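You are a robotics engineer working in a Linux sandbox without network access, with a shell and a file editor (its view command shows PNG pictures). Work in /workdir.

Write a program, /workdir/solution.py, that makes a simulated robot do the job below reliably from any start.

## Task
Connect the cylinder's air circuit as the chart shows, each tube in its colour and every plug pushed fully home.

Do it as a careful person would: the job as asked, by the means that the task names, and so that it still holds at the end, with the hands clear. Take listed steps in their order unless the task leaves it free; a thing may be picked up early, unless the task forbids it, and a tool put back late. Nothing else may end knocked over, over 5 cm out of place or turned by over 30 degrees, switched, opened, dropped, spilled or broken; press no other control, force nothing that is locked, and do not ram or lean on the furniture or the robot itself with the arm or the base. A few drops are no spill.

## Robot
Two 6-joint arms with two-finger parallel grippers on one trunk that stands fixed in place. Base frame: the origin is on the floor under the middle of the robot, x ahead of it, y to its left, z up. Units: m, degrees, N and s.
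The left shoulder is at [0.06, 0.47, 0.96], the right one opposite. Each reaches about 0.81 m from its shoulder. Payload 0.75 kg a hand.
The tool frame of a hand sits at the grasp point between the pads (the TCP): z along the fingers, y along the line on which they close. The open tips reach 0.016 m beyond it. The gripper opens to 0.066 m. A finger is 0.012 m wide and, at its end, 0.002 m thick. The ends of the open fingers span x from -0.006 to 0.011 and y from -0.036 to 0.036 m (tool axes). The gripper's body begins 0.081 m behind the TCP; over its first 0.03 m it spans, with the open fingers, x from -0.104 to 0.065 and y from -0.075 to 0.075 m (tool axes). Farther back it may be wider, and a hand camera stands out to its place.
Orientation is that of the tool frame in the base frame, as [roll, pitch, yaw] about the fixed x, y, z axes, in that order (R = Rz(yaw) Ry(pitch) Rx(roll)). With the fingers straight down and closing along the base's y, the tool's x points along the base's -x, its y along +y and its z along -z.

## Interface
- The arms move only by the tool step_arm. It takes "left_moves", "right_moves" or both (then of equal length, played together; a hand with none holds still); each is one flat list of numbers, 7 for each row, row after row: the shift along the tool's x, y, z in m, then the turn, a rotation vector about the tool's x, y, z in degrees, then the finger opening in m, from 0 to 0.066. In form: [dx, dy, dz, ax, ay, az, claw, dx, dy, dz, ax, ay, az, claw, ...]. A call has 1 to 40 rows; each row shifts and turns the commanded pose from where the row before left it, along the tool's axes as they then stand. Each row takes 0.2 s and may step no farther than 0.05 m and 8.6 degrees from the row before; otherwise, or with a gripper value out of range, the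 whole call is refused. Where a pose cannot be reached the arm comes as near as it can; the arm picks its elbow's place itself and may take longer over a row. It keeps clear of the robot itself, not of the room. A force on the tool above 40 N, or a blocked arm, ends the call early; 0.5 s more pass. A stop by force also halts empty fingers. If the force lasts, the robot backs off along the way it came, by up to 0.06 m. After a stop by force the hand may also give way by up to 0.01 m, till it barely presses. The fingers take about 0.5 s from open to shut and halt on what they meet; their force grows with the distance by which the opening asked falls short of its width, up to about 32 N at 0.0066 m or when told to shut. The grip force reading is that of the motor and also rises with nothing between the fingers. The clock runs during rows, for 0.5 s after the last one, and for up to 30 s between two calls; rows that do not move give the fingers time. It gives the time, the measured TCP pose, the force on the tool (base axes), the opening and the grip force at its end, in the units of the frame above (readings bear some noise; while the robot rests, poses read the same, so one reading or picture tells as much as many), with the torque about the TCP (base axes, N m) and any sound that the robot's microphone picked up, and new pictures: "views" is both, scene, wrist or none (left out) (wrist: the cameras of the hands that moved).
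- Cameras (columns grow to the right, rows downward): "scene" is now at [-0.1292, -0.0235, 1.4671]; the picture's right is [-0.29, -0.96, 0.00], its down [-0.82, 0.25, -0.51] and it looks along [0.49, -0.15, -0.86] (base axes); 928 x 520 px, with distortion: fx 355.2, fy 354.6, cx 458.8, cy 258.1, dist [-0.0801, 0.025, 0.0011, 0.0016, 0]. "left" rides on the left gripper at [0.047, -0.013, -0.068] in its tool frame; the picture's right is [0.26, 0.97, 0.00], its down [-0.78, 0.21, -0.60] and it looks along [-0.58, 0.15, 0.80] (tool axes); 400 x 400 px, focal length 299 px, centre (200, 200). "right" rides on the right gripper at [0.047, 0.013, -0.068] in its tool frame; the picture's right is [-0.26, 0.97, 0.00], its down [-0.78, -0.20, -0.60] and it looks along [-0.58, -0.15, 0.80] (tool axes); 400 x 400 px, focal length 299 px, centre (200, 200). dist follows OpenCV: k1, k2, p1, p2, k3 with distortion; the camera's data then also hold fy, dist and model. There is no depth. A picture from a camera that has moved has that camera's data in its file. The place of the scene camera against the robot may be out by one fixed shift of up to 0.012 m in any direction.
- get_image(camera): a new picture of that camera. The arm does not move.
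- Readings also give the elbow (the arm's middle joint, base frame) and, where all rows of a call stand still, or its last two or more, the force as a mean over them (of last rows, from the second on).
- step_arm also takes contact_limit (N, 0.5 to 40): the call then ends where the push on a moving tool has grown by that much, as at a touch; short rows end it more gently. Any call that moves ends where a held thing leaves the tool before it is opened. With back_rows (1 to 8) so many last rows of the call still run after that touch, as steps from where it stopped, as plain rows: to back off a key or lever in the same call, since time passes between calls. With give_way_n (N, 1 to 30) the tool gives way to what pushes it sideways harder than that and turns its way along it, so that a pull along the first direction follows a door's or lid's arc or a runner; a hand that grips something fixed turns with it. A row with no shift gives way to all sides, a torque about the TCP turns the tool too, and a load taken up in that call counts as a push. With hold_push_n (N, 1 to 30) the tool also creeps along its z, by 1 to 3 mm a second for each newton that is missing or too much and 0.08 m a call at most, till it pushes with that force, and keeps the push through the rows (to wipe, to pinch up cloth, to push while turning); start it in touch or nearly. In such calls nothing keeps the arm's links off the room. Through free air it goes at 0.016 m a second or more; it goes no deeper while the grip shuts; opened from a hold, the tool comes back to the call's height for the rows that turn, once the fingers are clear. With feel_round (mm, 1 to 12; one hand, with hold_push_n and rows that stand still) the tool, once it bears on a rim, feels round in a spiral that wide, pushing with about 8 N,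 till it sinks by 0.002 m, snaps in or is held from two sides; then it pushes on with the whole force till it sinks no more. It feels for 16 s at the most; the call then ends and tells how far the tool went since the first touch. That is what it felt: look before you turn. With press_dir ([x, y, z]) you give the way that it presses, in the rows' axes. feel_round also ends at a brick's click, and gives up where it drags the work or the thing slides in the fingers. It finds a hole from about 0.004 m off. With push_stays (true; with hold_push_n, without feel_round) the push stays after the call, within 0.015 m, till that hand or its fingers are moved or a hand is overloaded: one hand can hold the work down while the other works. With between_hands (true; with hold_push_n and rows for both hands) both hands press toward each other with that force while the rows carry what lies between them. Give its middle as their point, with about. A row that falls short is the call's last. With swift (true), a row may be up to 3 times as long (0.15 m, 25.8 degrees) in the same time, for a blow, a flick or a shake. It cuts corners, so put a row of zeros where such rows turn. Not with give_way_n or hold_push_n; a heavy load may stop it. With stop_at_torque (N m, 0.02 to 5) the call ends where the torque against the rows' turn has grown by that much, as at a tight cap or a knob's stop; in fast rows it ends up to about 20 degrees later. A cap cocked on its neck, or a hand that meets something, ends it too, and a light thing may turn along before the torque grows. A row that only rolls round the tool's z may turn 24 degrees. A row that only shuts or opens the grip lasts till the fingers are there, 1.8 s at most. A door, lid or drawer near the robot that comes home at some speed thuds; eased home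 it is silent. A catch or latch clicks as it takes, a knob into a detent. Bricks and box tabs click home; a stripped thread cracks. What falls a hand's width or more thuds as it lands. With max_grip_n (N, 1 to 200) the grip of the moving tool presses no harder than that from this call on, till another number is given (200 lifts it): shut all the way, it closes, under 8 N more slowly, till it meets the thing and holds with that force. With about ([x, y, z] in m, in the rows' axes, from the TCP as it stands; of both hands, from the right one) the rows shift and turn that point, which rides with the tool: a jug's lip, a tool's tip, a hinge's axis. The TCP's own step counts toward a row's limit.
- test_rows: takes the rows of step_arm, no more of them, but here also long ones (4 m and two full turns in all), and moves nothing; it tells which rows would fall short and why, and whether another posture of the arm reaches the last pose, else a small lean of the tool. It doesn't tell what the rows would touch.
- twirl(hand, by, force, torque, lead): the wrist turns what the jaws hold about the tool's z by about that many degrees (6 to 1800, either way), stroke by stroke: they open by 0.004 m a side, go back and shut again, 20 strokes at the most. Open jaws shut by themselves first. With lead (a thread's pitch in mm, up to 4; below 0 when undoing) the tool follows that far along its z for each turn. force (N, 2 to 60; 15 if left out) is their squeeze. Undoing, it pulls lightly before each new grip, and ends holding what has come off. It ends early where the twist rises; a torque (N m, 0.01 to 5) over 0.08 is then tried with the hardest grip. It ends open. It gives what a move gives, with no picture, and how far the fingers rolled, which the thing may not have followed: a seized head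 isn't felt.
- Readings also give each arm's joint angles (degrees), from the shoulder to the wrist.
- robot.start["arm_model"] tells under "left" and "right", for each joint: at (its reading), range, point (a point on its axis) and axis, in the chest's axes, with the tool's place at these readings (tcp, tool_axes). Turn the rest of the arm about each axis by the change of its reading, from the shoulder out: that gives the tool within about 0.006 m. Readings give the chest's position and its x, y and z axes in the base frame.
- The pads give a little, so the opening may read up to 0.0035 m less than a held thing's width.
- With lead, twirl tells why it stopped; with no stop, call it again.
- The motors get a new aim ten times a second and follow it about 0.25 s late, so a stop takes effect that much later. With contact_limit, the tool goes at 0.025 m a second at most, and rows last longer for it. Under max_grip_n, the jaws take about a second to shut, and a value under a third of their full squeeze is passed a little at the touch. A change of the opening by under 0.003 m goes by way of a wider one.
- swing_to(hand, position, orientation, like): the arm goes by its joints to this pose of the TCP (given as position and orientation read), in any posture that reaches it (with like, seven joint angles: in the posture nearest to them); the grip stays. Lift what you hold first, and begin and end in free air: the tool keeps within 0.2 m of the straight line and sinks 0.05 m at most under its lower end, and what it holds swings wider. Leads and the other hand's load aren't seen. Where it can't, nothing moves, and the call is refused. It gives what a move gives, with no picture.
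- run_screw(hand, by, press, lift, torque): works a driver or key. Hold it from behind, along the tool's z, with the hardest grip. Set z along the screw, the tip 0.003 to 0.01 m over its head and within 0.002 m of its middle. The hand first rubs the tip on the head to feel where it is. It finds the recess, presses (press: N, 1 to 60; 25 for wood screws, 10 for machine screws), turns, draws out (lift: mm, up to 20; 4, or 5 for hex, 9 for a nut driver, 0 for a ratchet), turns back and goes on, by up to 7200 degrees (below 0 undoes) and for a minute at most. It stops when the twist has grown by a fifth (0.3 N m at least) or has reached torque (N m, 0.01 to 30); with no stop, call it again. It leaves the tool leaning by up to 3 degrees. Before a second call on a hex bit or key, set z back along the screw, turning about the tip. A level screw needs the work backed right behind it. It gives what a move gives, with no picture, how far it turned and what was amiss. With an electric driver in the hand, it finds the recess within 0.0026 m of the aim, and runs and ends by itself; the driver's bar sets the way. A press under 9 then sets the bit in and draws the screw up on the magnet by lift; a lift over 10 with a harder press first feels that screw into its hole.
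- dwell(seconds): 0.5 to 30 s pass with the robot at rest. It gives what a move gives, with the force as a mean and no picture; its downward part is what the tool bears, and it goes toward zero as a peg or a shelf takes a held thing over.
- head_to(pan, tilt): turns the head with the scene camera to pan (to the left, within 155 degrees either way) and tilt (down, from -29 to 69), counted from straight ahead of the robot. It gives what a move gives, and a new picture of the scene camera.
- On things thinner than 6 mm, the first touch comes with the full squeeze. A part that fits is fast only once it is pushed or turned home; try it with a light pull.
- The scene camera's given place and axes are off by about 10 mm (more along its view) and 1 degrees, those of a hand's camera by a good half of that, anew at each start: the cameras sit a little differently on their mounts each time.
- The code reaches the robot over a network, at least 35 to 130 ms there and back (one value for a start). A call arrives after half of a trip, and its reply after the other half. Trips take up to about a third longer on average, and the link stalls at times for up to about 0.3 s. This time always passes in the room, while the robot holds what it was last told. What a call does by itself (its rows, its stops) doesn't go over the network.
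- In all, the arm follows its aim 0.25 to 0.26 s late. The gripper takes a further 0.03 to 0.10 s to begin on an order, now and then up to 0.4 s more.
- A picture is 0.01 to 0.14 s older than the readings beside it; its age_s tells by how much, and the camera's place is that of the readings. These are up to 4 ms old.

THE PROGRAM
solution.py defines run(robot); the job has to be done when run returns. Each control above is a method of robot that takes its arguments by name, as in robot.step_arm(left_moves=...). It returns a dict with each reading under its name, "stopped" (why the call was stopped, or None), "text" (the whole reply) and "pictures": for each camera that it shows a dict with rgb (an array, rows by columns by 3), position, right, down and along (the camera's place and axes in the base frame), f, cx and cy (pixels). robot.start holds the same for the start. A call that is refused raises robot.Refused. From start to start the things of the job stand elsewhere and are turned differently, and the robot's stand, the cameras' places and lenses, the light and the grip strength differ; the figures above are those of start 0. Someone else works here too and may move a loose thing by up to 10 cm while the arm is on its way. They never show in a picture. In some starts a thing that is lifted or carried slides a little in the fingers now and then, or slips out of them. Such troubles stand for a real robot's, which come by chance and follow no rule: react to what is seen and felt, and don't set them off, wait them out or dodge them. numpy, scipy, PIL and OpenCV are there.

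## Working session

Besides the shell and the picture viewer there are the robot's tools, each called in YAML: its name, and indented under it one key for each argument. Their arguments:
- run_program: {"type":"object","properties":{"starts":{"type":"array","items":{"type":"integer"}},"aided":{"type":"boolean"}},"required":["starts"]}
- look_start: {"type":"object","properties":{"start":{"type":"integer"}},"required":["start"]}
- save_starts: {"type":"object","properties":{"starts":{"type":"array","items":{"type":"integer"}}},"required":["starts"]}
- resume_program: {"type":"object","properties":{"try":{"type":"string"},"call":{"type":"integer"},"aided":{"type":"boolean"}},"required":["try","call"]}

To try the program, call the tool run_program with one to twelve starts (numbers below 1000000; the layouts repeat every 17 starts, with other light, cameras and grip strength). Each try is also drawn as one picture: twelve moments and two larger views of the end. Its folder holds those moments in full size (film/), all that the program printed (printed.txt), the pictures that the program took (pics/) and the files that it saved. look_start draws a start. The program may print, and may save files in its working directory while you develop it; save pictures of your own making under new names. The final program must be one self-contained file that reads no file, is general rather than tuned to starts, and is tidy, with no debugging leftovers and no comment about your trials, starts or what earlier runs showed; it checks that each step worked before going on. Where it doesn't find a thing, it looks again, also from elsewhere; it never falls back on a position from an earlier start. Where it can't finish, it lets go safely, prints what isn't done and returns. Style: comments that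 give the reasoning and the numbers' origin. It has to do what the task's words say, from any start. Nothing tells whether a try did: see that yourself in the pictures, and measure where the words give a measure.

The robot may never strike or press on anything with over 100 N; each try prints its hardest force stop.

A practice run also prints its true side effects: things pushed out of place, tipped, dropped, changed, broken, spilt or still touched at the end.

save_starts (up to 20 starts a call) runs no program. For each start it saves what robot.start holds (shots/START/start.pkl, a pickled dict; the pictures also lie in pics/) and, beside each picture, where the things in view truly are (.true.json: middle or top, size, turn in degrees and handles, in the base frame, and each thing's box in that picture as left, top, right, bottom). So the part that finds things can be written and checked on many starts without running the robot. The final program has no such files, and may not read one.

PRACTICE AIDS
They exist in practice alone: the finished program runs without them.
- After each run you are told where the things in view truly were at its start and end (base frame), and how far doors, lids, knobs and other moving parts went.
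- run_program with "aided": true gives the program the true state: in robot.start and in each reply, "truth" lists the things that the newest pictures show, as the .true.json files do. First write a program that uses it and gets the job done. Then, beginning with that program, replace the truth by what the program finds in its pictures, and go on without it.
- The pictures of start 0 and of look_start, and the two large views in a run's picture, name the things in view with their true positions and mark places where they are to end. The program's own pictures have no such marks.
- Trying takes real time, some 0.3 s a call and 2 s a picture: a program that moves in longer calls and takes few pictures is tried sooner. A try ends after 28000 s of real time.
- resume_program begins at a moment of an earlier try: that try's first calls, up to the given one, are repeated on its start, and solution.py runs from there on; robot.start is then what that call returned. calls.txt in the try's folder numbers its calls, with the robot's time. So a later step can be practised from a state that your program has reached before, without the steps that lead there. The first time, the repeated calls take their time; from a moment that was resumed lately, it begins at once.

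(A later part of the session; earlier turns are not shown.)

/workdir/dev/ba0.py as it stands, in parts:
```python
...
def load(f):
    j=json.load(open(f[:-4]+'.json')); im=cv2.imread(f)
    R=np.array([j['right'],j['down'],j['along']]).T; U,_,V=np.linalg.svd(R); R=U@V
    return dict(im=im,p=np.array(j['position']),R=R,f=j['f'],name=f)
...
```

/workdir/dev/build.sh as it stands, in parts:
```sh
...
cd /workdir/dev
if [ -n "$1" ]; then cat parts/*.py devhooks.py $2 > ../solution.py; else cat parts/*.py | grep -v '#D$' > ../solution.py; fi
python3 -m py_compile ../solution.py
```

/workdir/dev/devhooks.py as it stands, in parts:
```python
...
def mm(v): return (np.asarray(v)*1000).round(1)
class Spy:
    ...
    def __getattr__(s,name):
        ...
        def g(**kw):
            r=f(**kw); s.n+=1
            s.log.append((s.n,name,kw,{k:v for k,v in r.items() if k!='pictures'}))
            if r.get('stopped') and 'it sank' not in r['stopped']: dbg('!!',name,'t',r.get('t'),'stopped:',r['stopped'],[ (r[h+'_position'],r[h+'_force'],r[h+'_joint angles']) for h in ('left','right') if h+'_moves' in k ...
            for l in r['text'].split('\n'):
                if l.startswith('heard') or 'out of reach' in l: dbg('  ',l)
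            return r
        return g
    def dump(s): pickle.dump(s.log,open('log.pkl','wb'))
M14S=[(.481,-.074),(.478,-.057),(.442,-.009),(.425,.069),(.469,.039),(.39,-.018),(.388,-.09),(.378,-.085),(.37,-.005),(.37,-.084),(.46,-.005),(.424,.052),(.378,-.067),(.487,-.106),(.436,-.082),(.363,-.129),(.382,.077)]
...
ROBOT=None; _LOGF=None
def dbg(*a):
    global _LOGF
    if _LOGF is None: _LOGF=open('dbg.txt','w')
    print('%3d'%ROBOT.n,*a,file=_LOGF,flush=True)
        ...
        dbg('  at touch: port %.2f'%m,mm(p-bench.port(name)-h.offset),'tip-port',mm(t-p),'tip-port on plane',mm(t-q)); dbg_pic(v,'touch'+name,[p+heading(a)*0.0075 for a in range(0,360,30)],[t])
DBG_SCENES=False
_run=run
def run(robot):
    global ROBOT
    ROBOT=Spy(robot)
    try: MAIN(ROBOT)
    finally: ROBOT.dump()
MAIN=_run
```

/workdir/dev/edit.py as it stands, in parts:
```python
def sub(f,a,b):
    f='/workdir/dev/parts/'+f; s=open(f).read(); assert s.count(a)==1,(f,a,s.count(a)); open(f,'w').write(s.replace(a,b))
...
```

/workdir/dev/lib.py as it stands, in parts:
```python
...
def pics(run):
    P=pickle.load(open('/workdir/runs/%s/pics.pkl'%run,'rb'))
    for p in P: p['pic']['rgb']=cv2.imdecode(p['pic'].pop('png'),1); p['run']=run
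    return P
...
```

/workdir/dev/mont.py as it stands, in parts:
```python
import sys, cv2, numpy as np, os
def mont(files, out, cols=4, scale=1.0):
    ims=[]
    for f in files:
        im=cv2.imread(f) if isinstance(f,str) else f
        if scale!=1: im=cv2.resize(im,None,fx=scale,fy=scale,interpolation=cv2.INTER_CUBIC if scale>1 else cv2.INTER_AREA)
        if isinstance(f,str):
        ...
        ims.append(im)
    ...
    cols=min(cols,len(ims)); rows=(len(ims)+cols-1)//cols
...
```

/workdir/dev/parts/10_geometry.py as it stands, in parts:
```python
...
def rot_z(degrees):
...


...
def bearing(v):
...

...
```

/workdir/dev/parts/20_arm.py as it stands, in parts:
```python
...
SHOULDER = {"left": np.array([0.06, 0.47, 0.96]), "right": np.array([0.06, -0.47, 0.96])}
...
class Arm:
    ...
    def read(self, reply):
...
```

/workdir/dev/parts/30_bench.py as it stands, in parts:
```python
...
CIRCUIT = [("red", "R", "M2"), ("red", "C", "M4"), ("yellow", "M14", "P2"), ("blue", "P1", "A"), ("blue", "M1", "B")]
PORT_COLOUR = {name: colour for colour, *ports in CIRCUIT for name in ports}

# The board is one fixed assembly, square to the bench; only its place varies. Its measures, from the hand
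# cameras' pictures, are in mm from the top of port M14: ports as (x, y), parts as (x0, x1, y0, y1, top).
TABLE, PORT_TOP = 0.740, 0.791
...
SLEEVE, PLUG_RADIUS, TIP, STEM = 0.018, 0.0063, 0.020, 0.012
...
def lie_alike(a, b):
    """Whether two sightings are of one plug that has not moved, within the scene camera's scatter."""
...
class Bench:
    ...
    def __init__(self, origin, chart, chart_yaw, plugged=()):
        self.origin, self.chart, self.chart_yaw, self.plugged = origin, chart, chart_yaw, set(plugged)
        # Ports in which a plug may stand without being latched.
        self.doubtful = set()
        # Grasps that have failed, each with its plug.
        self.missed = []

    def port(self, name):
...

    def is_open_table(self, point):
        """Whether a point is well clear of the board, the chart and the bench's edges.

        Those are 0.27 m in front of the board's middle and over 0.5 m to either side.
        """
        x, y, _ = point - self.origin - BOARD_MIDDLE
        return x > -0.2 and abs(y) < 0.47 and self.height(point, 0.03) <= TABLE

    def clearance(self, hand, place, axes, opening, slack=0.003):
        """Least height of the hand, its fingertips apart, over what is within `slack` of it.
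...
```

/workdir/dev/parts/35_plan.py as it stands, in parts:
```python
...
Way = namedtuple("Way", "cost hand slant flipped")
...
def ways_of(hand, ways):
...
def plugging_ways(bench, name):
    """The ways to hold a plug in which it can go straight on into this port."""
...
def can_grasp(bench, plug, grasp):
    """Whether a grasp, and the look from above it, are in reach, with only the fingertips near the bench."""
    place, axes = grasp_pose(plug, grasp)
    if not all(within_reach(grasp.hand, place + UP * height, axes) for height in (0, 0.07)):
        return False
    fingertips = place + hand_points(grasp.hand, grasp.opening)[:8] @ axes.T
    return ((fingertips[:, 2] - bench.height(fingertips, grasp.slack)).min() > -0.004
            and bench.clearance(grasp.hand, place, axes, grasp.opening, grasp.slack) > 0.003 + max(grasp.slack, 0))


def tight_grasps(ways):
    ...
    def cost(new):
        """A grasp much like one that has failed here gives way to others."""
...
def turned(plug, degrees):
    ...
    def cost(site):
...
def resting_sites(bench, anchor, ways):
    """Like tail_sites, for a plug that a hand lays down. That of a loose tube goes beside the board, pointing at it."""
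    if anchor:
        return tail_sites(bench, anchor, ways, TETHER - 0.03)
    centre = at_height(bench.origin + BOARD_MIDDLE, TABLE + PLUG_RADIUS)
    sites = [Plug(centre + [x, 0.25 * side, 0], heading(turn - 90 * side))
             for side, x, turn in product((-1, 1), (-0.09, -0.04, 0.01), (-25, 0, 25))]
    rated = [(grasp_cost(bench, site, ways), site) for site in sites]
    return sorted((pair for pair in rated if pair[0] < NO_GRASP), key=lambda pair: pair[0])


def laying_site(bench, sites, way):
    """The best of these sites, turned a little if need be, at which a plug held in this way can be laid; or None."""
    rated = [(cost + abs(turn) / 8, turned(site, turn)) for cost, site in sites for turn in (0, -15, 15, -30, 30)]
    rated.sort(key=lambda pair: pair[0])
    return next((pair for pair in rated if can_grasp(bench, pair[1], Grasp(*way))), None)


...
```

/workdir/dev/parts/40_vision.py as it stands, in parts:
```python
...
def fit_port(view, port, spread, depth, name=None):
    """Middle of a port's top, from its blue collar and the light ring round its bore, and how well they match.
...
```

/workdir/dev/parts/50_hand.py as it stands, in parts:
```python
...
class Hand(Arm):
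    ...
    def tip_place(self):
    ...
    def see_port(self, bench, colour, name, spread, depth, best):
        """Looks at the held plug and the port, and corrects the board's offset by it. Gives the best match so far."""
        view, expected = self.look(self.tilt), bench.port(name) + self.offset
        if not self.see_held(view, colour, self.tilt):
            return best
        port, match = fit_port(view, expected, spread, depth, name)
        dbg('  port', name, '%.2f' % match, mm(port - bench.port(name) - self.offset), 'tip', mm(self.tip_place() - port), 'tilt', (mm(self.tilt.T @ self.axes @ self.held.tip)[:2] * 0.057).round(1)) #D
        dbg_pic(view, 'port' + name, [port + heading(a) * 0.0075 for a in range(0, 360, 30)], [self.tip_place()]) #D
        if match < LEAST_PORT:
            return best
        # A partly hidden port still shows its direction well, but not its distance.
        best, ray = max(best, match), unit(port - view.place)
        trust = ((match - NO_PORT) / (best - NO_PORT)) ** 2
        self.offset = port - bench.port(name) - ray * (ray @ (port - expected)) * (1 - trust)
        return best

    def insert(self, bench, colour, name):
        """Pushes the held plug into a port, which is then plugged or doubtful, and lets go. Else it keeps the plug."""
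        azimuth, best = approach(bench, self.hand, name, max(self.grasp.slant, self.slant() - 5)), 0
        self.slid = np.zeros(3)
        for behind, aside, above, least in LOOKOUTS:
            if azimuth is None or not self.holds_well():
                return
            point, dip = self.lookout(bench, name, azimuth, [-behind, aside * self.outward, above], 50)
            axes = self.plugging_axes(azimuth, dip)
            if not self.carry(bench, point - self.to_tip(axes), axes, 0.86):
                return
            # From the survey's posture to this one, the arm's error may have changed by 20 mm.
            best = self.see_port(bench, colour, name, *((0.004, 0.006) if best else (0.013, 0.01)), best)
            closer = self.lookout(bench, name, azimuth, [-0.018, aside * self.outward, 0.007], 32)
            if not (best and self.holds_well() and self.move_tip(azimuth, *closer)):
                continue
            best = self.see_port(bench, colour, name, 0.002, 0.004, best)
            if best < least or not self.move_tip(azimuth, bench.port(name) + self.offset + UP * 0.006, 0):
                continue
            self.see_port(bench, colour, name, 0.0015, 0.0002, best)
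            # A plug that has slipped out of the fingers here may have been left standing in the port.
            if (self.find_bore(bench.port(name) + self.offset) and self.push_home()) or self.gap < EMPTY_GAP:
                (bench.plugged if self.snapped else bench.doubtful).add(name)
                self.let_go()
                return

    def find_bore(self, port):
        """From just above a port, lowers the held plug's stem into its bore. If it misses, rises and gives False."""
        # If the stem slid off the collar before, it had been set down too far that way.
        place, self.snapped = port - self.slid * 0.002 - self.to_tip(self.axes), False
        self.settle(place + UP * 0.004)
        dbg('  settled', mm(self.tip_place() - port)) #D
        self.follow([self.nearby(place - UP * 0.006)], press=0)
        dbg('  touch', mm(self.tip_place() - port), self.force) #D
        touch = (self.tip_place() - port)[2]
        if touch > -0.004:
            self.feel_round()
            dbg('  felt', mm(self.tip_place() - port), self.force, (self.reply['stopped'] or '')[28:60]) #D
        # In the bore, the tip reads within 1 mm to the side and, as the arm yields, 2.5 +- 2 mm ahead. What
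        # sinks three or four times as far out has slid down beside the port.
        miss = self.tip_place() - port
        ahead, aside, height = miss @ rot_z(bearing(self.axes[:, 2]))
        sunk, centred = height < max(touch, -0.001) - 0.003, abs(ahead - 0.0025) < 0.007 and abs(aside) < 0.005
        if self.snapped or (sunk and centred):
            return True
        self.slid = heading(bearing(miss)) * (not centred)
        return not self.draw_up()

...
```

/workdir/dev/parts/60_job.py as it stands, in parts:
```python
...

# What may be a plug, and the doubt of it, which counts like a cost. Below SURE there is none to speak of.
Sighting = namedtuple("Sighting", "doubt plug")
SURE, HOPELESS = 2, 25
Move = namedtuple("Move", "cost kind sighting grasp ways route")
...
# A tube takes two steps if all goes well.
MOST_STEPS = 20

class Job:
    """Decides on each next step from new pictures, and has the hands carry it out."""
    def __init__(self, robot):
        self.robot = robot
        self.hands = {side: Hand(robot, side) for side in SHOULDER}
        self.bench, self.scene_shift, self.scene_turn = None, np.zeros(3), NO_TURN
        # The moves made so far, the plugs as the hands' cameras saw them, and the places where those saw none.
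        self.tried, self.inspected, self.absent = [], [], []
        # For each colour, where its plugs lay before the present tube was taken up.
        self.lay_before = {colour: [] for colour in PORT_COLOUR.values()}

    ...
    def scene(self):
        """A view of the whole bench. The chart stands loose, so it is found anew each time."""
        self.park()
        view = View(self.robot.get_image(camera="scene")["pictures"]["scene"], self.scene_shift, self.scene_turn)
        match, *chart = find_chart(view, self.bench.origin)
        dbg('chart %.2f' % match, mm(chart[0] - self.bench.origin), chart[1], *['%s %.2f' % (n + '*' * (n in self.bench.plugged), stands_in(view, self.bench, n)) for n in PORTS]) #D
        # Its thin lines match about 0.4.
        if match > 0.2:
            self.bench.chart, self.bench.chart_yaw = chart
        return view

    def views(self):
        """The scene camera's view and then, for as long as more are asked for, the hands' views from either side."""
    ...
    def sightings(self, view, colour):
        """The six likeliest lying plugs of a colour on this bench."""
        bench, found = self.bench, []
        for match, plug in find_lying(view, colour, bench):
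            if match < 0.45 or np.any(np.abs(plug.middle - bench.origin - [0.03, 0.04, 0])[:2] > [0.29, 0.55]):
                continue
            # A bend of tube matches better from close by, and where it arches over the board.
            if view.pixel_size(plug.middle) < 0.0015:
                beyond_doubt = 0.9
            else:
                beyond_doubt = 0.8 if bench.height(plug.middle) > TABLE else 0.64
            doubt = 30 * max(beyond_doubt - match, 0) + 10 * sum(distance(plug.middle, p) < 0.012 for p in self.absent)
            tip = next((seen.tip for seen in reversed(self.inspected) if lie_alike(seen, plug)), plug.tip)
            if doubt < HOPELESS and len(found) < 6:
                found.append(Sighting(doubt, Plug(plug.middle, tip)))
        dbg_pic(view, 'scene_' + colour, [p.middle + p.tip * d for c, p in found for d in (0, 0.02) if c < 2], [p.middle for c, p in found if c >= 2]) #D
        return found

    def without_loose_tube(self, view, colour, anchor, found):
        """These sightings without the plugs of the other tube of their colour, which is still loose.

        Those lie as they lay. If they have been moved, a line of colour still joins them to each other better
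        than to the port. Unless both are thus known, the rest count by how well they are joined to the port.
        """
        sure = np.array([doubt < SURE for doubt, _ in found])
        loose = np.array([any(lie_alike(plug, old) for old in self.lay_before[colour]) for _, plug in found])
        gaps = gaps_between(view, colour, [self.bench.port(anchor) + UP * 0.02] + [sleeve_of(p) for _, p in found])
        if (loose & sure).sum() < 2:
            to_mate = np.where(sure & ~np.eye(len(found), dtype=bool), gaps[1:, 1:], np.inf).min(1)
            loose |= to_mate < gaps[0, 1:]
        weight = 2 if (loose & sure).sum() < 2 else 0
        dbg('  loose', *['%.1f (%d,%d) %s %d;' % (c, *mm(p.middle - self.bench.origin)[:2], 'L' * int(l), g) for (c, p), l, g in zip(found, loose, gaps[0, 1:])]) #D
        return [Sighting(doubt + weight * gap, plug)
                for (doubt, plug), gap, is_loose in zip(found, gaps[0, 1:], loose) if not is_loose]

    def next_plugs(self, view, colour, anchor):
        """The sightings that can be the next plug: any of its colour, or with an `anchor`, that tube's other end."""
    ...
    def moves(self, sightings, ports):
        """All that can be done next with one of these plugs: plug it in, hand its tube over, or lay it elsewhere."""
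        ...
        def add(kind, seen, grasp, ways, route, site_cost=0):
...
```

```bash
cd /workdir; ls shots | head -3; f=$(ls shots/*/pics/*scene.true.json | head -1); python3 -c "
import json,sys; d=json.load(open('$f')); print(d if isinstance(d,dict) else d[:3])" | cut -c1-900; ls dev/exp; python3 - <<'E'
import pickle,glob
for f in sorted(glob.glob('/workdir/runs/*/pics.pkl'))[-3:]:
    P=pickle.load(open(f,'rb')); print(f,len(P),[t for p in P[-1:] for t in (p['truth'] or [])][:3])
E
```

```text
0
1
10
{'time_s': 0.0, 'things': [{'name': 'blue air tube', 'centre': [0.377, 0.332, 0.743], 'corners': [[0.346, 0.398, 0.742], [0.367, 0.238, 0.746], [0.418, 0.246, 0.746], [0.382, 0.406, 0.742]], 'top_z': 0.746, 'box': [209, 244, 283, 288]}, {'name': 'blue tube plug', 'centre': [0.369, 0.221, 0.746], 'size': [0.015, 0.013, 0.039], 'yaw': 9.0, 'tilt': 90, 'foot_top_z': [0.737, 0.756], 'box': [282, 254, 299, 263]}, {'name': 'blue tube plug', 'centre': [0.421, 0.229, 0.746], 'size': [0.015, 0.013, 0.039], 'yaw': 9.0, 'tilt': 90, 'foot_top_z': [0.737, 0.756], 'box': [277, 237, 295, 246]}, {'name': 'blue air tube', 'centre': [0.67, -0.38, 0.743], 'corners': [[0.617, -0.301, 0.746], [0.676, -0.457, 0.742], [0.715, -0.441, 0.742], [0.666, -0.285, 0.746]], 'top_z': 0.746, 'box': [463, 115, 516, 143]}, {'name': 'blue tube plug', 'centre': [0.611, -0.284, 0.746], 'size': [0.015, 0.013, 0.039], 'yaw': 1
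body.py
data.py
mech.py
rock.py
/workdir/runs/015_start3/pics.pkl 24 [{'name': 'blue air tube', 'centre': [0.389, 0.521, 0.744], 'corners': [[0.354, 0.433, 0.746], [0.406, 0.428, 0.746], [0.412, 0.591, 0.744], [0.375, 0.593, 0.742]], 'top_z': 0.747}, {'name': 'blue tube plug', 'centre': [0.353, 0.415, 0.746], 'size': [0.015, 0.013, 0.039], 'yaw': -5.0, 'tilt': 90, 'foot_top_z': [0.737, 0.756]}, {'name': 'blue tube plug', 'centre': [0.405, 0.41, 0.746], 'size': [0.015, 0.013, 0.039], 'yaw': -5.0, 'tilt': 90, 'foot_top_z': [0.737, 0.756]}]
/workdir/runs/015_start6/pics.pkl 24 [{'name': 'blue air tube', 'centre': [0.439, 0.176, 0.755], 'corners': [[0.349, 0.182, 0.747], [0.509, 0.144, 0.771], [0.513, 0.162, 0.752], [0.36, 0.233, 0.747]], 'top_z': 0.777}, {'name': 'blue tube plug', 'centre': [0.344, 0.241, 0.747], 'size': [0.015, 0.013, 0.039], 'yaw': 62.0, 'tilt': 90, 'foot_top_z': [0.737, 0.756]}, {'name': 'blue tube plug', 'centre': [0.332, 0.185, 0.747], 'size': [0.015, 0.013, 0.039], 'yaw': 85.0, 'tilt': 88, 'foot_top_z': [0.736, 0.757]}]
/workdir/runs/015_start7/pics.pkl 24 [{'name': 'blue air tube', 'centre': [0.409, 0.042, 0.764], 'corners': [[0.343, 0.192, 0.751], [0.499, -0.063, 0.774], [0.514, -0.047, 0.782], [0.343, 0.192, 0.751]], 'top_z': 0.782}, {'name': 'blue tube plug', 'centre': [0.487, -0.073, 0.767], 'size': [0.015, 0.013, 0.039], 'yaw': -84.0, 'tilt': 64, 'foot_top_z': [0.749, 0.784]}, {'name': 'blue tube plug', 'centre': [0.337, 0.207, 0.748], 'size': [0.015, 0.013, 0.039], 'yaw': -179.0, 'tilt': 78, 'foot_top_z': [0.734, 0.761]}]
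```

```bash
cd /workdir; cat > /tmp/s3.py <<'E'
import glob,numpy as np
firsts=[]
for d in sorted(sum((glob.glob('/workdir/runs/%s_start*'%a) for a in('023','024','025','026')),[])):
    seqs=[];cur=None
    for l in open(d+'/dbg.txt'):
        w=l.split()
        if len(w)<2: continue
        if w[1] in('MOVE','RECHECK'): cur=[w[0]+' '+w[2]+' '+w[3]]; seqs.append(cur)
        if cur is None: continue
        if w[1]=='held': cur.append((float(w[2]),float(w[4])*1000,float(w[6]),float(w[8]),float(w[12])))
        if w[1]=='touch': cur.append('T')
        if w[1]=='heard:' and 'snap' in l: cur.append('SNAP')
        if w[1]=='!!': cur.append('LEFT')
        if w[1]=='put': cur.append('PUT')
    for s in seqs:
        h=[x for x in s if isinstance(x,tuple)]
        if h: firsts.append(h[0][3])
        if 'LEFT' in s or (h and min(x[3] for x in h)<0.5):
            out=[];last=None
            for x in s[1:]:
                if isinstance(x,str): out.append(x); last=None if x=='PUT' else last
                elif last is None or abs(x[3]-last[3])>1.5 or abs(x[4]-last[4])>4: out.append('(m%.2f g%.1f a%.0f d%.0f s%.0f)'%x); last=x
            print(d[-12:].split('/')[-1],s[0],*out)
print(np.percentile(firsts,[0,1,5,25,50,75,95,100]))
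E
python3 /tmp/s3.py | cut -c1-260
```

```text
023_start106 222 yellow lay LEFT
023_start107 93 red plug (m0.44 g12.9 a-1 d-17 s63) LEFT
023_start107 308 blue plug (m0.42 g11.5 a4 d4 s56) (m0.41 g11.5 a4 d-1 s66) (m0.41 g11.5 a3 d3 s60) T SNAP
023_start107 336 blue plug (m0.43 g11.5 a6 d-0 s61) (m0.42 g11.5 a5 d-0 s67) (m0.50 g11.5 a4 d5 s65) T SNAP
023_start107 371 blue plug (m0.47 g11.5 a3 d0 s63) T (m0.46 g11.5 a1 d6 s70) T SNAP
023_start108 127 red plug (m0.39 g11.5 a4 d-2 s60) (m0.36 g11.5 a3 d-12 s65) (m0.40 g11.5 a3 d0 s55) (m0.40 g11.5 a3 d-8 s67) (m0.36 g11.5 a5 d-10 s57) (m0.38 g11.5 a3 d-6 s64) (m0.36 g11.5 a3 d-9 s67) (m0.38 g11.5 a4 d-9 s57) T (m0.36 g11.5 a2 d-13 s58) (m0.4
023_start108 221 red plug (m0.42 g11.5 a3 d3 s59) (m0.46 g11.5 a3 d-2 s68) T SNAP
023_start108 361 blue plug (m0.36 g11.5 a4 d0 s61) (m0.40 g11.5 a4 d-4 s66) (m0.44 g11.5 a4 d2 s60) (m0.41 g11.5 a4 d-0 s62) T SNAP
023_start109 128 red plug (m0.50 g11.5 a2 d4 s54) T LEFT (m0.53 g11.5 a1 d4 s63) T SNAP
023_start110 230 red plug (m0.49 g11.6 a3 d5 s58) (m0.41 g11.3 a3 d3 s58) T (m0.42 g11.3 a0 d-2 s67) (m0.40 g11.3 a1 d3 s66) (m0.46 g11.3 a2 d2 s72) T (m0.42 g11.3 a0 d3 s67)
023_start110 559 red plug (m0.35 g11.6 a5 d-0 s64)
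023_start110 581 red plug (m0.39 g11.6 a1 d-8 s59) (m0.38 g11.3 a-0 d-6 s63) (m0.35 g11.3 a-1 d-14 s67) (m0.38 g11.3 a-0 d-1 s57)
023_start110 610 red plug (m0.42 g11.3 a5 d-5 s61) (m0.41 g11.3 a5 d-3 s62) (m0.45 g11.3 a5 d-4 s57)
023_start110 682 red plug (m0.36 g11.3 a5 d-5 s60) (m0.54 g11.3 a3 d3 s58) T SNAP
023_start110 740 yellow plug (m0.50 g11.3 a3 d5 s55) (m0.37 g11.3 a4 d-0 s62) (m0.34 g11.3 a3 d4 s57) (m0.38 g11.3 a4 d-1 s62) T SNAP
023_start110 771 blue plug (m0.45 g11.3 a2 d5 s58) (m0.37 g11.3 a3 d-2 s60) (m0.35 g11.3 a4 d-4 s59) T SNAP
023_start110 806 blue plug (m0.40 g11.6 a2 d4 s56) (m0.42 g11.3 a3 d1 s60) (m0.43 g11.3 a2 d2 s56) (m0.37 g11.3 a3 d-5 s65) T SNAP
023_start112 454 blue plug (m0.56 g12.2 a2 d6 s57) (m0.36 g11.2 a3 d-3 s49) (m0.35 g11.2 a3 d-4 s51) T SNAP
023_start15 165 red plug (m0.49 g11.4 a6 d0 s54) T SNAP
023_start15 237 red plug (m0.52 g11.4 a3 d4 s55) T T (m0.26 g11.7 a-6 d-4 s75) (m0.24 g11.7 a-6 d6 s47) (m0.33 g11.7 a-5 d-0 s66) (m0.32 g11.7 a-6 d-4 s74) (m0.33 g11.7 a-3 d1 s85) T
023_start15 384 red plug LEFT
023_start16 848 blue hand (m0.48 g11.6 a3 d4 s66) (m0.41 g11.6 a-2 d1 s59) (m0.42 g11.6 a-2 d-3 s66) (m0.44 g11.6 a-2 d2 s54) (m0.42 g11.6 a-2 d0 s59) (m0.38 g11.6 a-2 d-4 s63)
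023_start16 908 blue plug LEFT
023_start16 946 blue plug (m0.46 g11.2 a6 d-1 s61) (m0.49 g11.6 a5 d4 s55)
023_start16 1294 blue plug (m0.51 g11.6 a4 d0 s63) (m0.44 g11.6 a4 d4 s58) (m0.38 g11.6 a4 d-2 s64) (m0.42 g11.6 a4 d3 s55)
023_start3 169 yellow hand (m0.51 g11.6 a4 d6 s67) (m0.49 g11.6 a3 d5 s62) T (m0.52 g11.4 a3 d5 s69) T (m0.44 g11.4 a1 d0 s64)
023_start3 317 yellow plug LEFT LEFT LEFT LEFT LEFT LEFT LEFT (m0.45 g11.9 a1 d6 s54) T SNAP
024_start110 123 red plug (m0.39 g11.3 a4 d5 s53) (m0.40 g11.3 a5 d-0 s60) T SNAP
024_start110 253 blue plug (m0.47 g11.6 a3 d5 s55) (m0.36 g11.3 a4 d-0 s62) (m0.34 g11.3 a4 d1 s57) (m0.37 g11.3 a4 d-0 s59) T SNAP
024_start110 291 blue plug (m0.38 g11.6 a3 d4 s56) (m0.39 g11.6 a4 d-2 s65) T (m0.42 g11.3 a3 d6 s67) T SNAP
024_start110 345 blue plug (m0.45 g11.6 a2 d5 s59) (m0.44 g11.3 a2 d1 s61) T SNAP
024_start114 320 blue plug (m0.47 g11.4 a2 d5 s58) T (m0.41 g11.4 a2 d4 s51) T T (m0.30 g11.4 a4 d-4 s42) (m0.39 g11.4 a1 d3 s40) T SNAP
024_start3 237 yellow plug (m0.58 g11.4 a6 d-0 s59) (m0.41 g11.4 a6 d-6 s72) (m0.46 g11.4 a6 d-1 s61) T SNAP
025_start113 181 red plug (m0.45 g11.8 a4 d5 s54) (m0.42 g11.5 a5 d0 s60) T SNAP
025_start120 155 red plug (m0.46 g11.5 a6 d5 s59) (m0.41 g11.5 a6 d2 s59) (m0.46 g11.5 a6 d4 s58) T SNAP
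025_start120 323 blue plug (m0.52 g11.5 a3 d3 s60) (m0.42 g11.5 a4 d0 s58) (m0.41 g11.5 a3 d4 s55) T SNAP
025_start120 359 blue plug (m0.43 g11.5 a2 d4 s55) (m0.42 g11.5 a3 d-1 s60) (m0.42 g11.5 a3 d2 s54) (m0.42 g11.5 a4 d-4 s60) T (m0.40 g11.5 a4 d-1 s55) (m0.37 g11.5 a4 d-4 s57) T T (m0.40 g11.5 a2 d0 s65) (m0.40 g11.5 a1 d3 s64) T SNAP
025_start121 231 yellow plug (m0.50 g11.7 a6 d4 s58) (m0.33 g11.7 a8 d0 s60) (m0.36 g11.7 a6 d3 s62) T SNAP
026_start123 122 red plug (m0.53 g11.5 a3 d2 s58) T (m0.46 g11.5 a2 d-1 s50) T (m0.41 g11.5 a1 d0 s36) T (m0.36 g11.5 a-3 d-1 s48) (m0.37 g11.5 a-2 d-8 s54) (m0.41 g11.5 a-3 d-0 s45) T PUT
026_start125 250 blue plug (m0.53 g11.5 a1 d0 s56) T SNAP
026_start129 439 blue plug (m0.52 g11.5 a3 d5 s54) (m0.34 g10.9 a1 d-10 s67) T LEFT
026_start129 544 blue plug (m0.47 g11.5 a4 d2 s62) (m0.38 g11.5 a4 d-0 s61) T SNAP
026_start131 34 red hand (m0.51 g11.6 a2 d5 s63) LEFT PUT PUT
026_start132 187 red plug (m0.52 g11.5 a2 d6 s62) (m0.33 g11.3 a4 d-4 s56) T SNAP
026_start133 217 yellow plug (m0.46 g11.0 a2 d5 s60) (m0.39 g11.2 a3 d-1 s66) (m0.42 g11.2 a2 d6 s59) (m0.44 g11.2 a3 d2 s62) T SNAP
026_start133 319 blue plug (m0.50 g11.6 a3 d5 s56) (m0.43 g11.4 a1 d-2 s62) (m0.42 g11.4 a2 d2 s70) T SNAP
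026_start133 351 blue plug (m0.48 g11.6 a2 d4 s56) (m0.34 g11.6 a3 d-5 s61) (m0.42 g11.6 a2 d3 s57) T SNAP
[-16.8   -1.44   2.03   4.2    5.     5.9    7.2    9.  ]
```

```bash
cd /workdir/dev; cp -r parts parts_026; python3 - <<'E'
import sys; sys.path.insert(0,'/workdir/dev')
from edit import *
import os; os.chdir('/workdir/dev/parts')
print(open('/workdir/dev/edit.py').read())
E
```

```text
def sub(f,a,b):
    f='/workdir/dev/parts/'+f; s=open(f).read(); assert s.count(a)==1,(f,a,s.count(a)); open(f,'w').write(s.replace(a,b))
def between(f,a,b,new):
    f='/workdir/dev/parts/'+f; s=open(f).read(); i=s.index(a); j=len(s) if b is None else s.index(b,i); open(f,'w').write(s[:i]+new+s[j:])
```

```bash
cd /workdir; python3 - <<'E'
import sys; sys.path.insert(0,'dev')
from lib import *
for run,a,b,h in(('026_start122',160,168,'left'),('026_start124',193,200,'left'),('026_start125',461,467,'right')):
    print(run)
    for n,name,kw,r in pickle.load(open('runs/%s/log.pkl'%run,'rb')):
        if a<=n<=b: print(n,name,len(kw.get(h+'_moves',[]))//7,r.get(h+'_position'),r.get(h+'_joint angles'),'OOR'*('out of reach' in r['text']))
E
sed -n 100,114p runs/026_start122/dbg.txt | cut -c1-120
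```

```text
026_start122
160 step_arm 1 [0.4571, 0.0484, 0.8296] [45.7, 36.4, 0.0, 107.3, -7.0, -25.4, 7.9] 
161 step_arm 2 [0.4428, 0.0668, 0.9002] [45.2, 23.4, 0.0, 113.4, -10.6, -19.5, 11.1] 
162 step_arm 25 [0.4248, 0.143, 1.0205] [41.0, -1.4, 0.0, 121.0, -50.1, -2.9, 44.8] OOR
163 step_arm 26 [0.4244, 0.1518, 1.036] [40.9, -4.0, 0.0, 121.2, -66.9, -0.8, 60.6] OOR
164 step_arm 29 [0.4236, 0.1531, 1.0424] [40.9, -4.8, 0.0, 121.2, -69.3, -0.5, 62.6] OOR
165 step_arm 29 [0.4263, 0.1538, 1.0488] [40.5, -5.0, 0.0, 120.7, -71.0, -0.7, 64.2] OOR
166 step_arm 29 [0.2953, 0.4994, 1.1119] [-14.6, -28.9, 0.0, 108.3, 8.9, 91.0, -43.7] 
167 swing_to 0 [0.2977, 0.4996, 1.1066] [-12.9, -27.8, 0.0, 108.3, 7.0, 90.9, -42.4] 
168 step_arm 1 [0.2978, 0.4997, 1.1064] [-12.9, -27.8, 0.0, 108.3, 6.9, 90.9, -42.4] 
026_start124
193 step_arm 1 [0.4001, -0.0698, 0.8249] [53.1, 44.4, 0.0, 87.7, -61.7, -17.1, 50.7] 
194 step_arm 2 [0.3936, -0.043, 0.8871] [53.5, 32.5, 0.0, 95.9, -65.0, -11.9, 57.8] 
195 step_arm 30 [0.3876, 0.0215, 1.0058] [53.2, 11.0, 0.0, 107.2, -98.5, -1.7, 87.8] OOR
196 step_arm 34 [0.3841, 0.0315, 1.0267] [53.1, 7.5, 0.0, 108.9, -113.6, -1.2, 102.1] OOR
197 step_arm 37 [0.3845, 0.0391, 1.0449] [52.8, 5.0, 0.0, 109.6, -118.1, -0.6, 105.9] OOR
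198 step_arm 38 [0.3847, 0.0484, 1.0652] [52.2, 2.2, 0.0, 110.4, -120.5, -0.7, 107.7] OOR
199 step_arm 39 [0.2913, 0.5031, 1.1096] [-15.2, -29.2, 0.0, 108.8, 8.2, 91.3, -44.2] 
200 swing_to 0 [0.2938, 0.4983, 1.1062] [-12.9, -28.4, 0.0, 108.8, 7.0, 91.2, -42.6] 
026_start125
461 step_arm 1 [0.3407, 0.0336, 0.8184] [59.5, 38.8, 0.0, 108.6, -7.6, -32.4, 3.7] 
462 step_arm 2 [0.3271, 0.0086, 0.8801] [59.4, 26.0, 0.0, 116.4, -8.6, -27.3, 4.8] 
463 step_arm 26 [0.3195, -0.1049, 1.0228] [54.7, -9.1, 0.0, 128.8, 12.4, -1.5, -23.5] OOR
464 step_arm 18 [0.3191, -0.1086, 1.0365] [54.5, -11.1, 0.0, 128.8, 17.0, -1.0, -28.5] OOR
465 step_arm 20 [0.2935, -0.5015, 1.1093] [-14.9, -29.0, 0.0, 108.8, 8.6, 90.9, -44.1] 
466 swing_to 0 [0.2963, -0.499, 1.107] [-12.7, -28.5, 0.0, 108.8, 6.8, 90.4, -42.2] 
467 step_arm 1 [0.2964, -0.4991, 1.107] [-12.7, -28.5, 0.0, 108.8, 6.8, 90.4, -42.2] 
153   port M4 0.51 [ 0.3 -0.1  0.4] tip [-0.1  0.1  5.2] tilt [-0.3  0.2]
153   settled [-0.1  0.1  5.2]
154   touch [ 0.1 -1.2 -1.7] [-4.7  4.4  5.9]
155   felt [  2.9  -1.2 -10.5] [ 8.1 -7.6  4.4] 
156   bear 9 0 [0.  0.4 0. ] [ 2.3 -0.2  7.1]
157   bear 12 0 [ 0.3  0.4 -0.3] [-2.8  0.7 15.6]
158    heard: snap
158   bear 12 9 [ 2.7  0.6 -4.6] [-0.4  1.  17.5]
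162    left hand out of reach, approached as far as the arm can: row 7 (row 7: the arm can't take that pose from this po
163    left hand out of reach, approached as far as the arm can: row 2 (row 2: the arm can't take that pose from this po
164    left hand out of reach, approached as far as the arm can: row 2 (row 2: the arm can't take that pose from this po
165    left hand out of reach, approached as far as the arm can: row 2 (row 2: the arm can't take that pose from this po
169 chart 0.39 [240.  76. -51.] 6 M14 0.00 M1 0.23 M4* 0.81 M2* 0.81 C* 0.78 R* 0.78 P2 0.01 P1 0.21 B 0.35 A 0.37
169 scene yellow 0.0 (-56,-219) 110; 0.2 (-24,-199) 119;
169 MOVE yellow hand over left P2 5.1 ('right', 65, False, 0, 0, 0, 0.026, 0.003) [ -56.1 -219.5  -44.7] (array([ 50., 4
```

```bash
cd /workdir/dev; python3 - <<'E'
import sys; sys.path.insert(0,'/workdir/dev')
from edit import *
sub('30_bench.py','''        # Grasps that have failed, each with its plug.
        self.missed = []
''','''        # The loose plugs as last seen, and the grasps that have failed, each with its plug.
        self.lying, self.missed = [], []
''')
sub('30_bench.py','''    def is_open_table(self, point):''','''    def near_plug(self, points, room, but=None):
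        """Whether, seen from above, a point is within `room` of a loose plug's axis. `but` is a plug to leave out."""
        for plug in self.lying:
            along, aside, _ = np.transpose((points - plug.middle) @ rot_z(bearing(plug.tip)))
            beyond = along - np.clip(along, -SLEEVE, TIP - STEM)
            if np.any(np.hypot(beyond, aside) < room) and not (but and lie_alike(plug, but)):
                return True
        return False

    def is_open_table(self, point):''')
sub('35_plan.py','''            and bench.clearance(grasp.hand, place, axes, grasp.opening, grasp.slack) > 0.003 + max(grasp.slack, 0))
''','''            and bench.clearance(grasp.hand, place, axes, grasp.opening, grasp.slack) > 0.003 + max(grasp.slack, 0)
            and not bench.near_plug(fingertips, PLUG_RADIUS + grasp.slack, plug))
''')
sub('35_plan.py','''product((-1, 1), (-0.09, -0.04, 0.01), (-25, 0, 25))]''','''product((-1, 1), (-0.09, -0.04, 0.01, 0.06, -0.14), (-25, 0, 25))]''')
sub('35_plan.py','''    rated = [(cost + abs(turn) / 8, turned(site, turn)) for cost, site in sites for turn in (0, -15, 15, -30, 30)]
    rated.sort(key=lambda pair: pair[0])
''','''    # A plug may roll a little when it is let go, so it is given 0.03 m of room if there is that much.
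    sites = [(cost + 6 * bench.near_plug(site.middle, 0.03), site) for cost, site in sites]
    rated = [(cost + abs(turn) / 8, turned(site, turn)) for cost, site in sites for turn in (0, -15, 15, -30, 30)]
    rated.sort(key=lambda pair: pair[0])
''')
sub('60_job.py','''# What may be a plug, and the doubt of it, which counts like a cost. Below SURE there is none to speak of.
Sighting = namedtuple("Sighting", "doubt plug")
SURE, HOPELESS = 2, 25''','''# What may be a plug, and the doubt of it, which counts like a cost. Below SURE there is none to speak of.
Sighting = namedtuple("Sighting", "doubt plug")
SURE, HOPELESS = 6, 75''')
sub('60_job.py','''            doubt = 30 * max(beyond_doubt - match, 0) + 10 * sum(''','''            doubt = 90 * max(beyond_doubt - match, 0) + 30 * sum(''')
sub('60_job.py','weight = 2 if','weight = 6 if')
sub('60_job.py','if c < 2], [p.middle for c, p in found if c >= 2]','if c < SURE], [p.middle for c, p in found if c >= SURE]')
sub('60_job.py','MOST_STEPS = 20','MOST_STEPS = 30')
sub('60_job.py','''            self.bench.chart, self.bench.chart_yaw = chart
        return view
''','''            self.bench.chart, self.bench.chart_yaw = chart
        self.bench.lying = [plug for colour in self.lay_before for doubt, plug in self.sightings(view, colour) if not doubt]
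        return view
''')
sub('50_hand.py','''        touch = (self.tip_place() - port)[2]
''','''        dbg_state(self, 'touch', port) #D
        touch = (self.tip_place() - port)[2]
''')
sub('50_hand.py','''                (bench.plugged if self.snapped else bench.doubtful).add(name)
''','''                dbg_state(self, 'seated', bench.port(name) + self.offset) #D
                (bench.plugged if self.snapped else bench.doubtful).add(name)
''')
sub('50_hand.py','''        port, match = fit_port(view, expected, spread, depth, name)
''','''        port, match = fit_port(view, expected, spread, depth, name)
        dbg_state(self, 'port', port, view, name=name, match=match, expected=expected, colour=colour) #D
''')
s=open('devhooks.py').read()
s=s.replace("DBG_SCENES=False\n",'''DBG_SCENES=False
STATES=[]
def dbg_state(h,tag,port,view=None,**kw):
    if 'truth' not in ROBOT.start: return
    if view is None: ROBOT.get_image(camera=h.hand)
    r=ROBOT.last; p=dict(r['pictures'][h.hand]); p['png']=cv2.imencode('.png',p.pop('rgb'))[1]
    STATES.append(dict(tag=tag,n=ROBOT.n,hand=h.hand,pic=p,truth=r.get('truth'),port=port,held=h.held and tuple(h.held),tilt=h.tilt,shift=h.shift,place=h.place,axes=h.axes,gap=h.gap,camera=(h.camera_place,h.camera_axes),snapped=h.snapped,**kw))
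''').replace("r=f(**kw); s.n+=1","r=f(**kw); s.n+=1; s.last=r").replace("def dump(s): pickle.dump(s.log,open('log.pkl','wb'))","def dump(s): pickle.dump(s.log,open('log.pkl','wb')); pickle.dump(STATES,open('states.pkl','wb'))")
open('devhooks.py','w').write(s)
E
./build.sh dev; python3 names.py; cat > /tmp/t2.py <<'E'
exec(open('/tmp/t1.py').read().split("if __name__")[0])
import time
view,b=scene('runs/026_start129/pics/'+sorted(f for f in os.listdir('runs/026_start129/pics') if f.endswith('scene.png'))[int(sys.argv[1])])
job=Job.__new__(Job); job.bench=b; job.tried,job.inspected,job.absent=[],[],[]; job.lay_before={c:[] for c in PORT_COLOUR.values()}
b.plugged={'R','M2'}
t=time.time(); b.lying=[p for c in job.lay_before for d,p in job.sightings(view,c) if not d]; print(time.time()-t,[mm(p.middle-b.origin)[:2] for p in b.lying])
t=time.time(); M=job.moves(job.next_plugs(view,'red',None),['C','M4']); print(time.time()-t)
for m in sorted(M,key=lambda m:m.cost)[:4]: print('%.1f'%m.cost,m.kind,m.route.port,tuple(m.grasp[1:]),mm(m.sighting.plug.middle-b.origin))
for h in SHOULDER:
    c,s=laying_site(b,resting_sites(b,None,ways_of('left',plugging_ways(b,'C'))),Way(0,'left',105,False)); print(c,mm(s.middle-b.origin),bearing(s.tip))
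E
cd ..; python3 /tmp/t2.py 4; python3 /tmp/t2.py 5
```

```text
undefined set() unused {'LOG', 'dbg_seated', 'dump_pics', '__getattr__', 'plugs', 'start_no', 'said', 'dbg_scene', 'M14S', 'snap', 'dbg_touch'}
0.5937354564666748 [array([199.3, 309.4]), array([153.1, 333. ]), array([ -19.3, -230.1]), array([  28.9, -222.4]), array([-84., 317.]), array([-35.3, 296.3]), array([ 103.8, -246.3]), array([ 158.2, -246.6])]
1.3671774864196777
11.7 lay down C ('left', 105, False, 0, 0, 0, 0.026, 0.003) [153.1 333.  -44.7]
11.7 lay down C ('left', 105, True, 0, 0, 0, 0.026, 0.003) [153.1 333.  -44.7]
12.3 lay down C ('left', 90, False, 0, 8, 0, 0.026, 0.003) [153.1 333.  -44.7]
12.3 lay down C ('left', 90, True, 0, 8, 0, 0.026, 0.003) [153.1 333.  -44.7]
0.0 [  0.  290.  -44.7] -115.0
0.0 [  0.  290.  -44.7] -115.0
0.5392866134643555 [array([-46.5, 295.8]), array([ -19.4, -230.1]), array([  28.8, -222.4]), array([-31.4, 294.5]), array([-84.1, 317. ]), array([ 105.4, -246.1]), array([ 158.2, -246.6])]
1.5338633060455322
12.7 lay down C ('left', 90, False, 0, 0, -0.019, 0.014, 0.002) [-46.5 295.8 -44.7]
12.7 lay down C ('left', 90, True, 0, 0, -0.019, 0.014, 0.002) [-46.5 295.8 -44.7]
13.7 lay down C ('left', 75, False, 0, 0, -0.019, 0.014, 0.002) [-46.5 295.8 -44.7]
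13.7 lay down C ('left', 105, False, 0, 0, 0.0255, 0.014, 0.002) [-46.5 295.8 -44.7]
0.0 [  0.  290.  -44.7] -115.0
0.0 [  0.  290.  -44.7] -115.0
```

```bash
cd /workdir/dev; python3 - <<'E'
import sys; sys.path.insert(0,'/workdir/dev')
from edit import *
sub('35_plan.py','so it is given 0.03 m of room','so it is given 0.04 m of room')
sub('35_plan.py','near_plug(site.middle, 0.03)','near_plug(site.middle, 0.04)')
sub('30_bench.py','''for name in ports}

''','''for name in ports}
COLOURS = sorted(set(PORT_COLOUR.values()))

''')
sub('60_job.py','for colour in self.lay_before for doubt','for colour in COLOURS for doubt')
sub('60_job.py','{colour: [] for colour in PORT_COLOUR.values()}','{colour: [] for colour in COLOURS}')
E
./build.sh dev; grep -v '#D$' parts/*.py -h | awk 'length>120'
```

```text
(no output)
```

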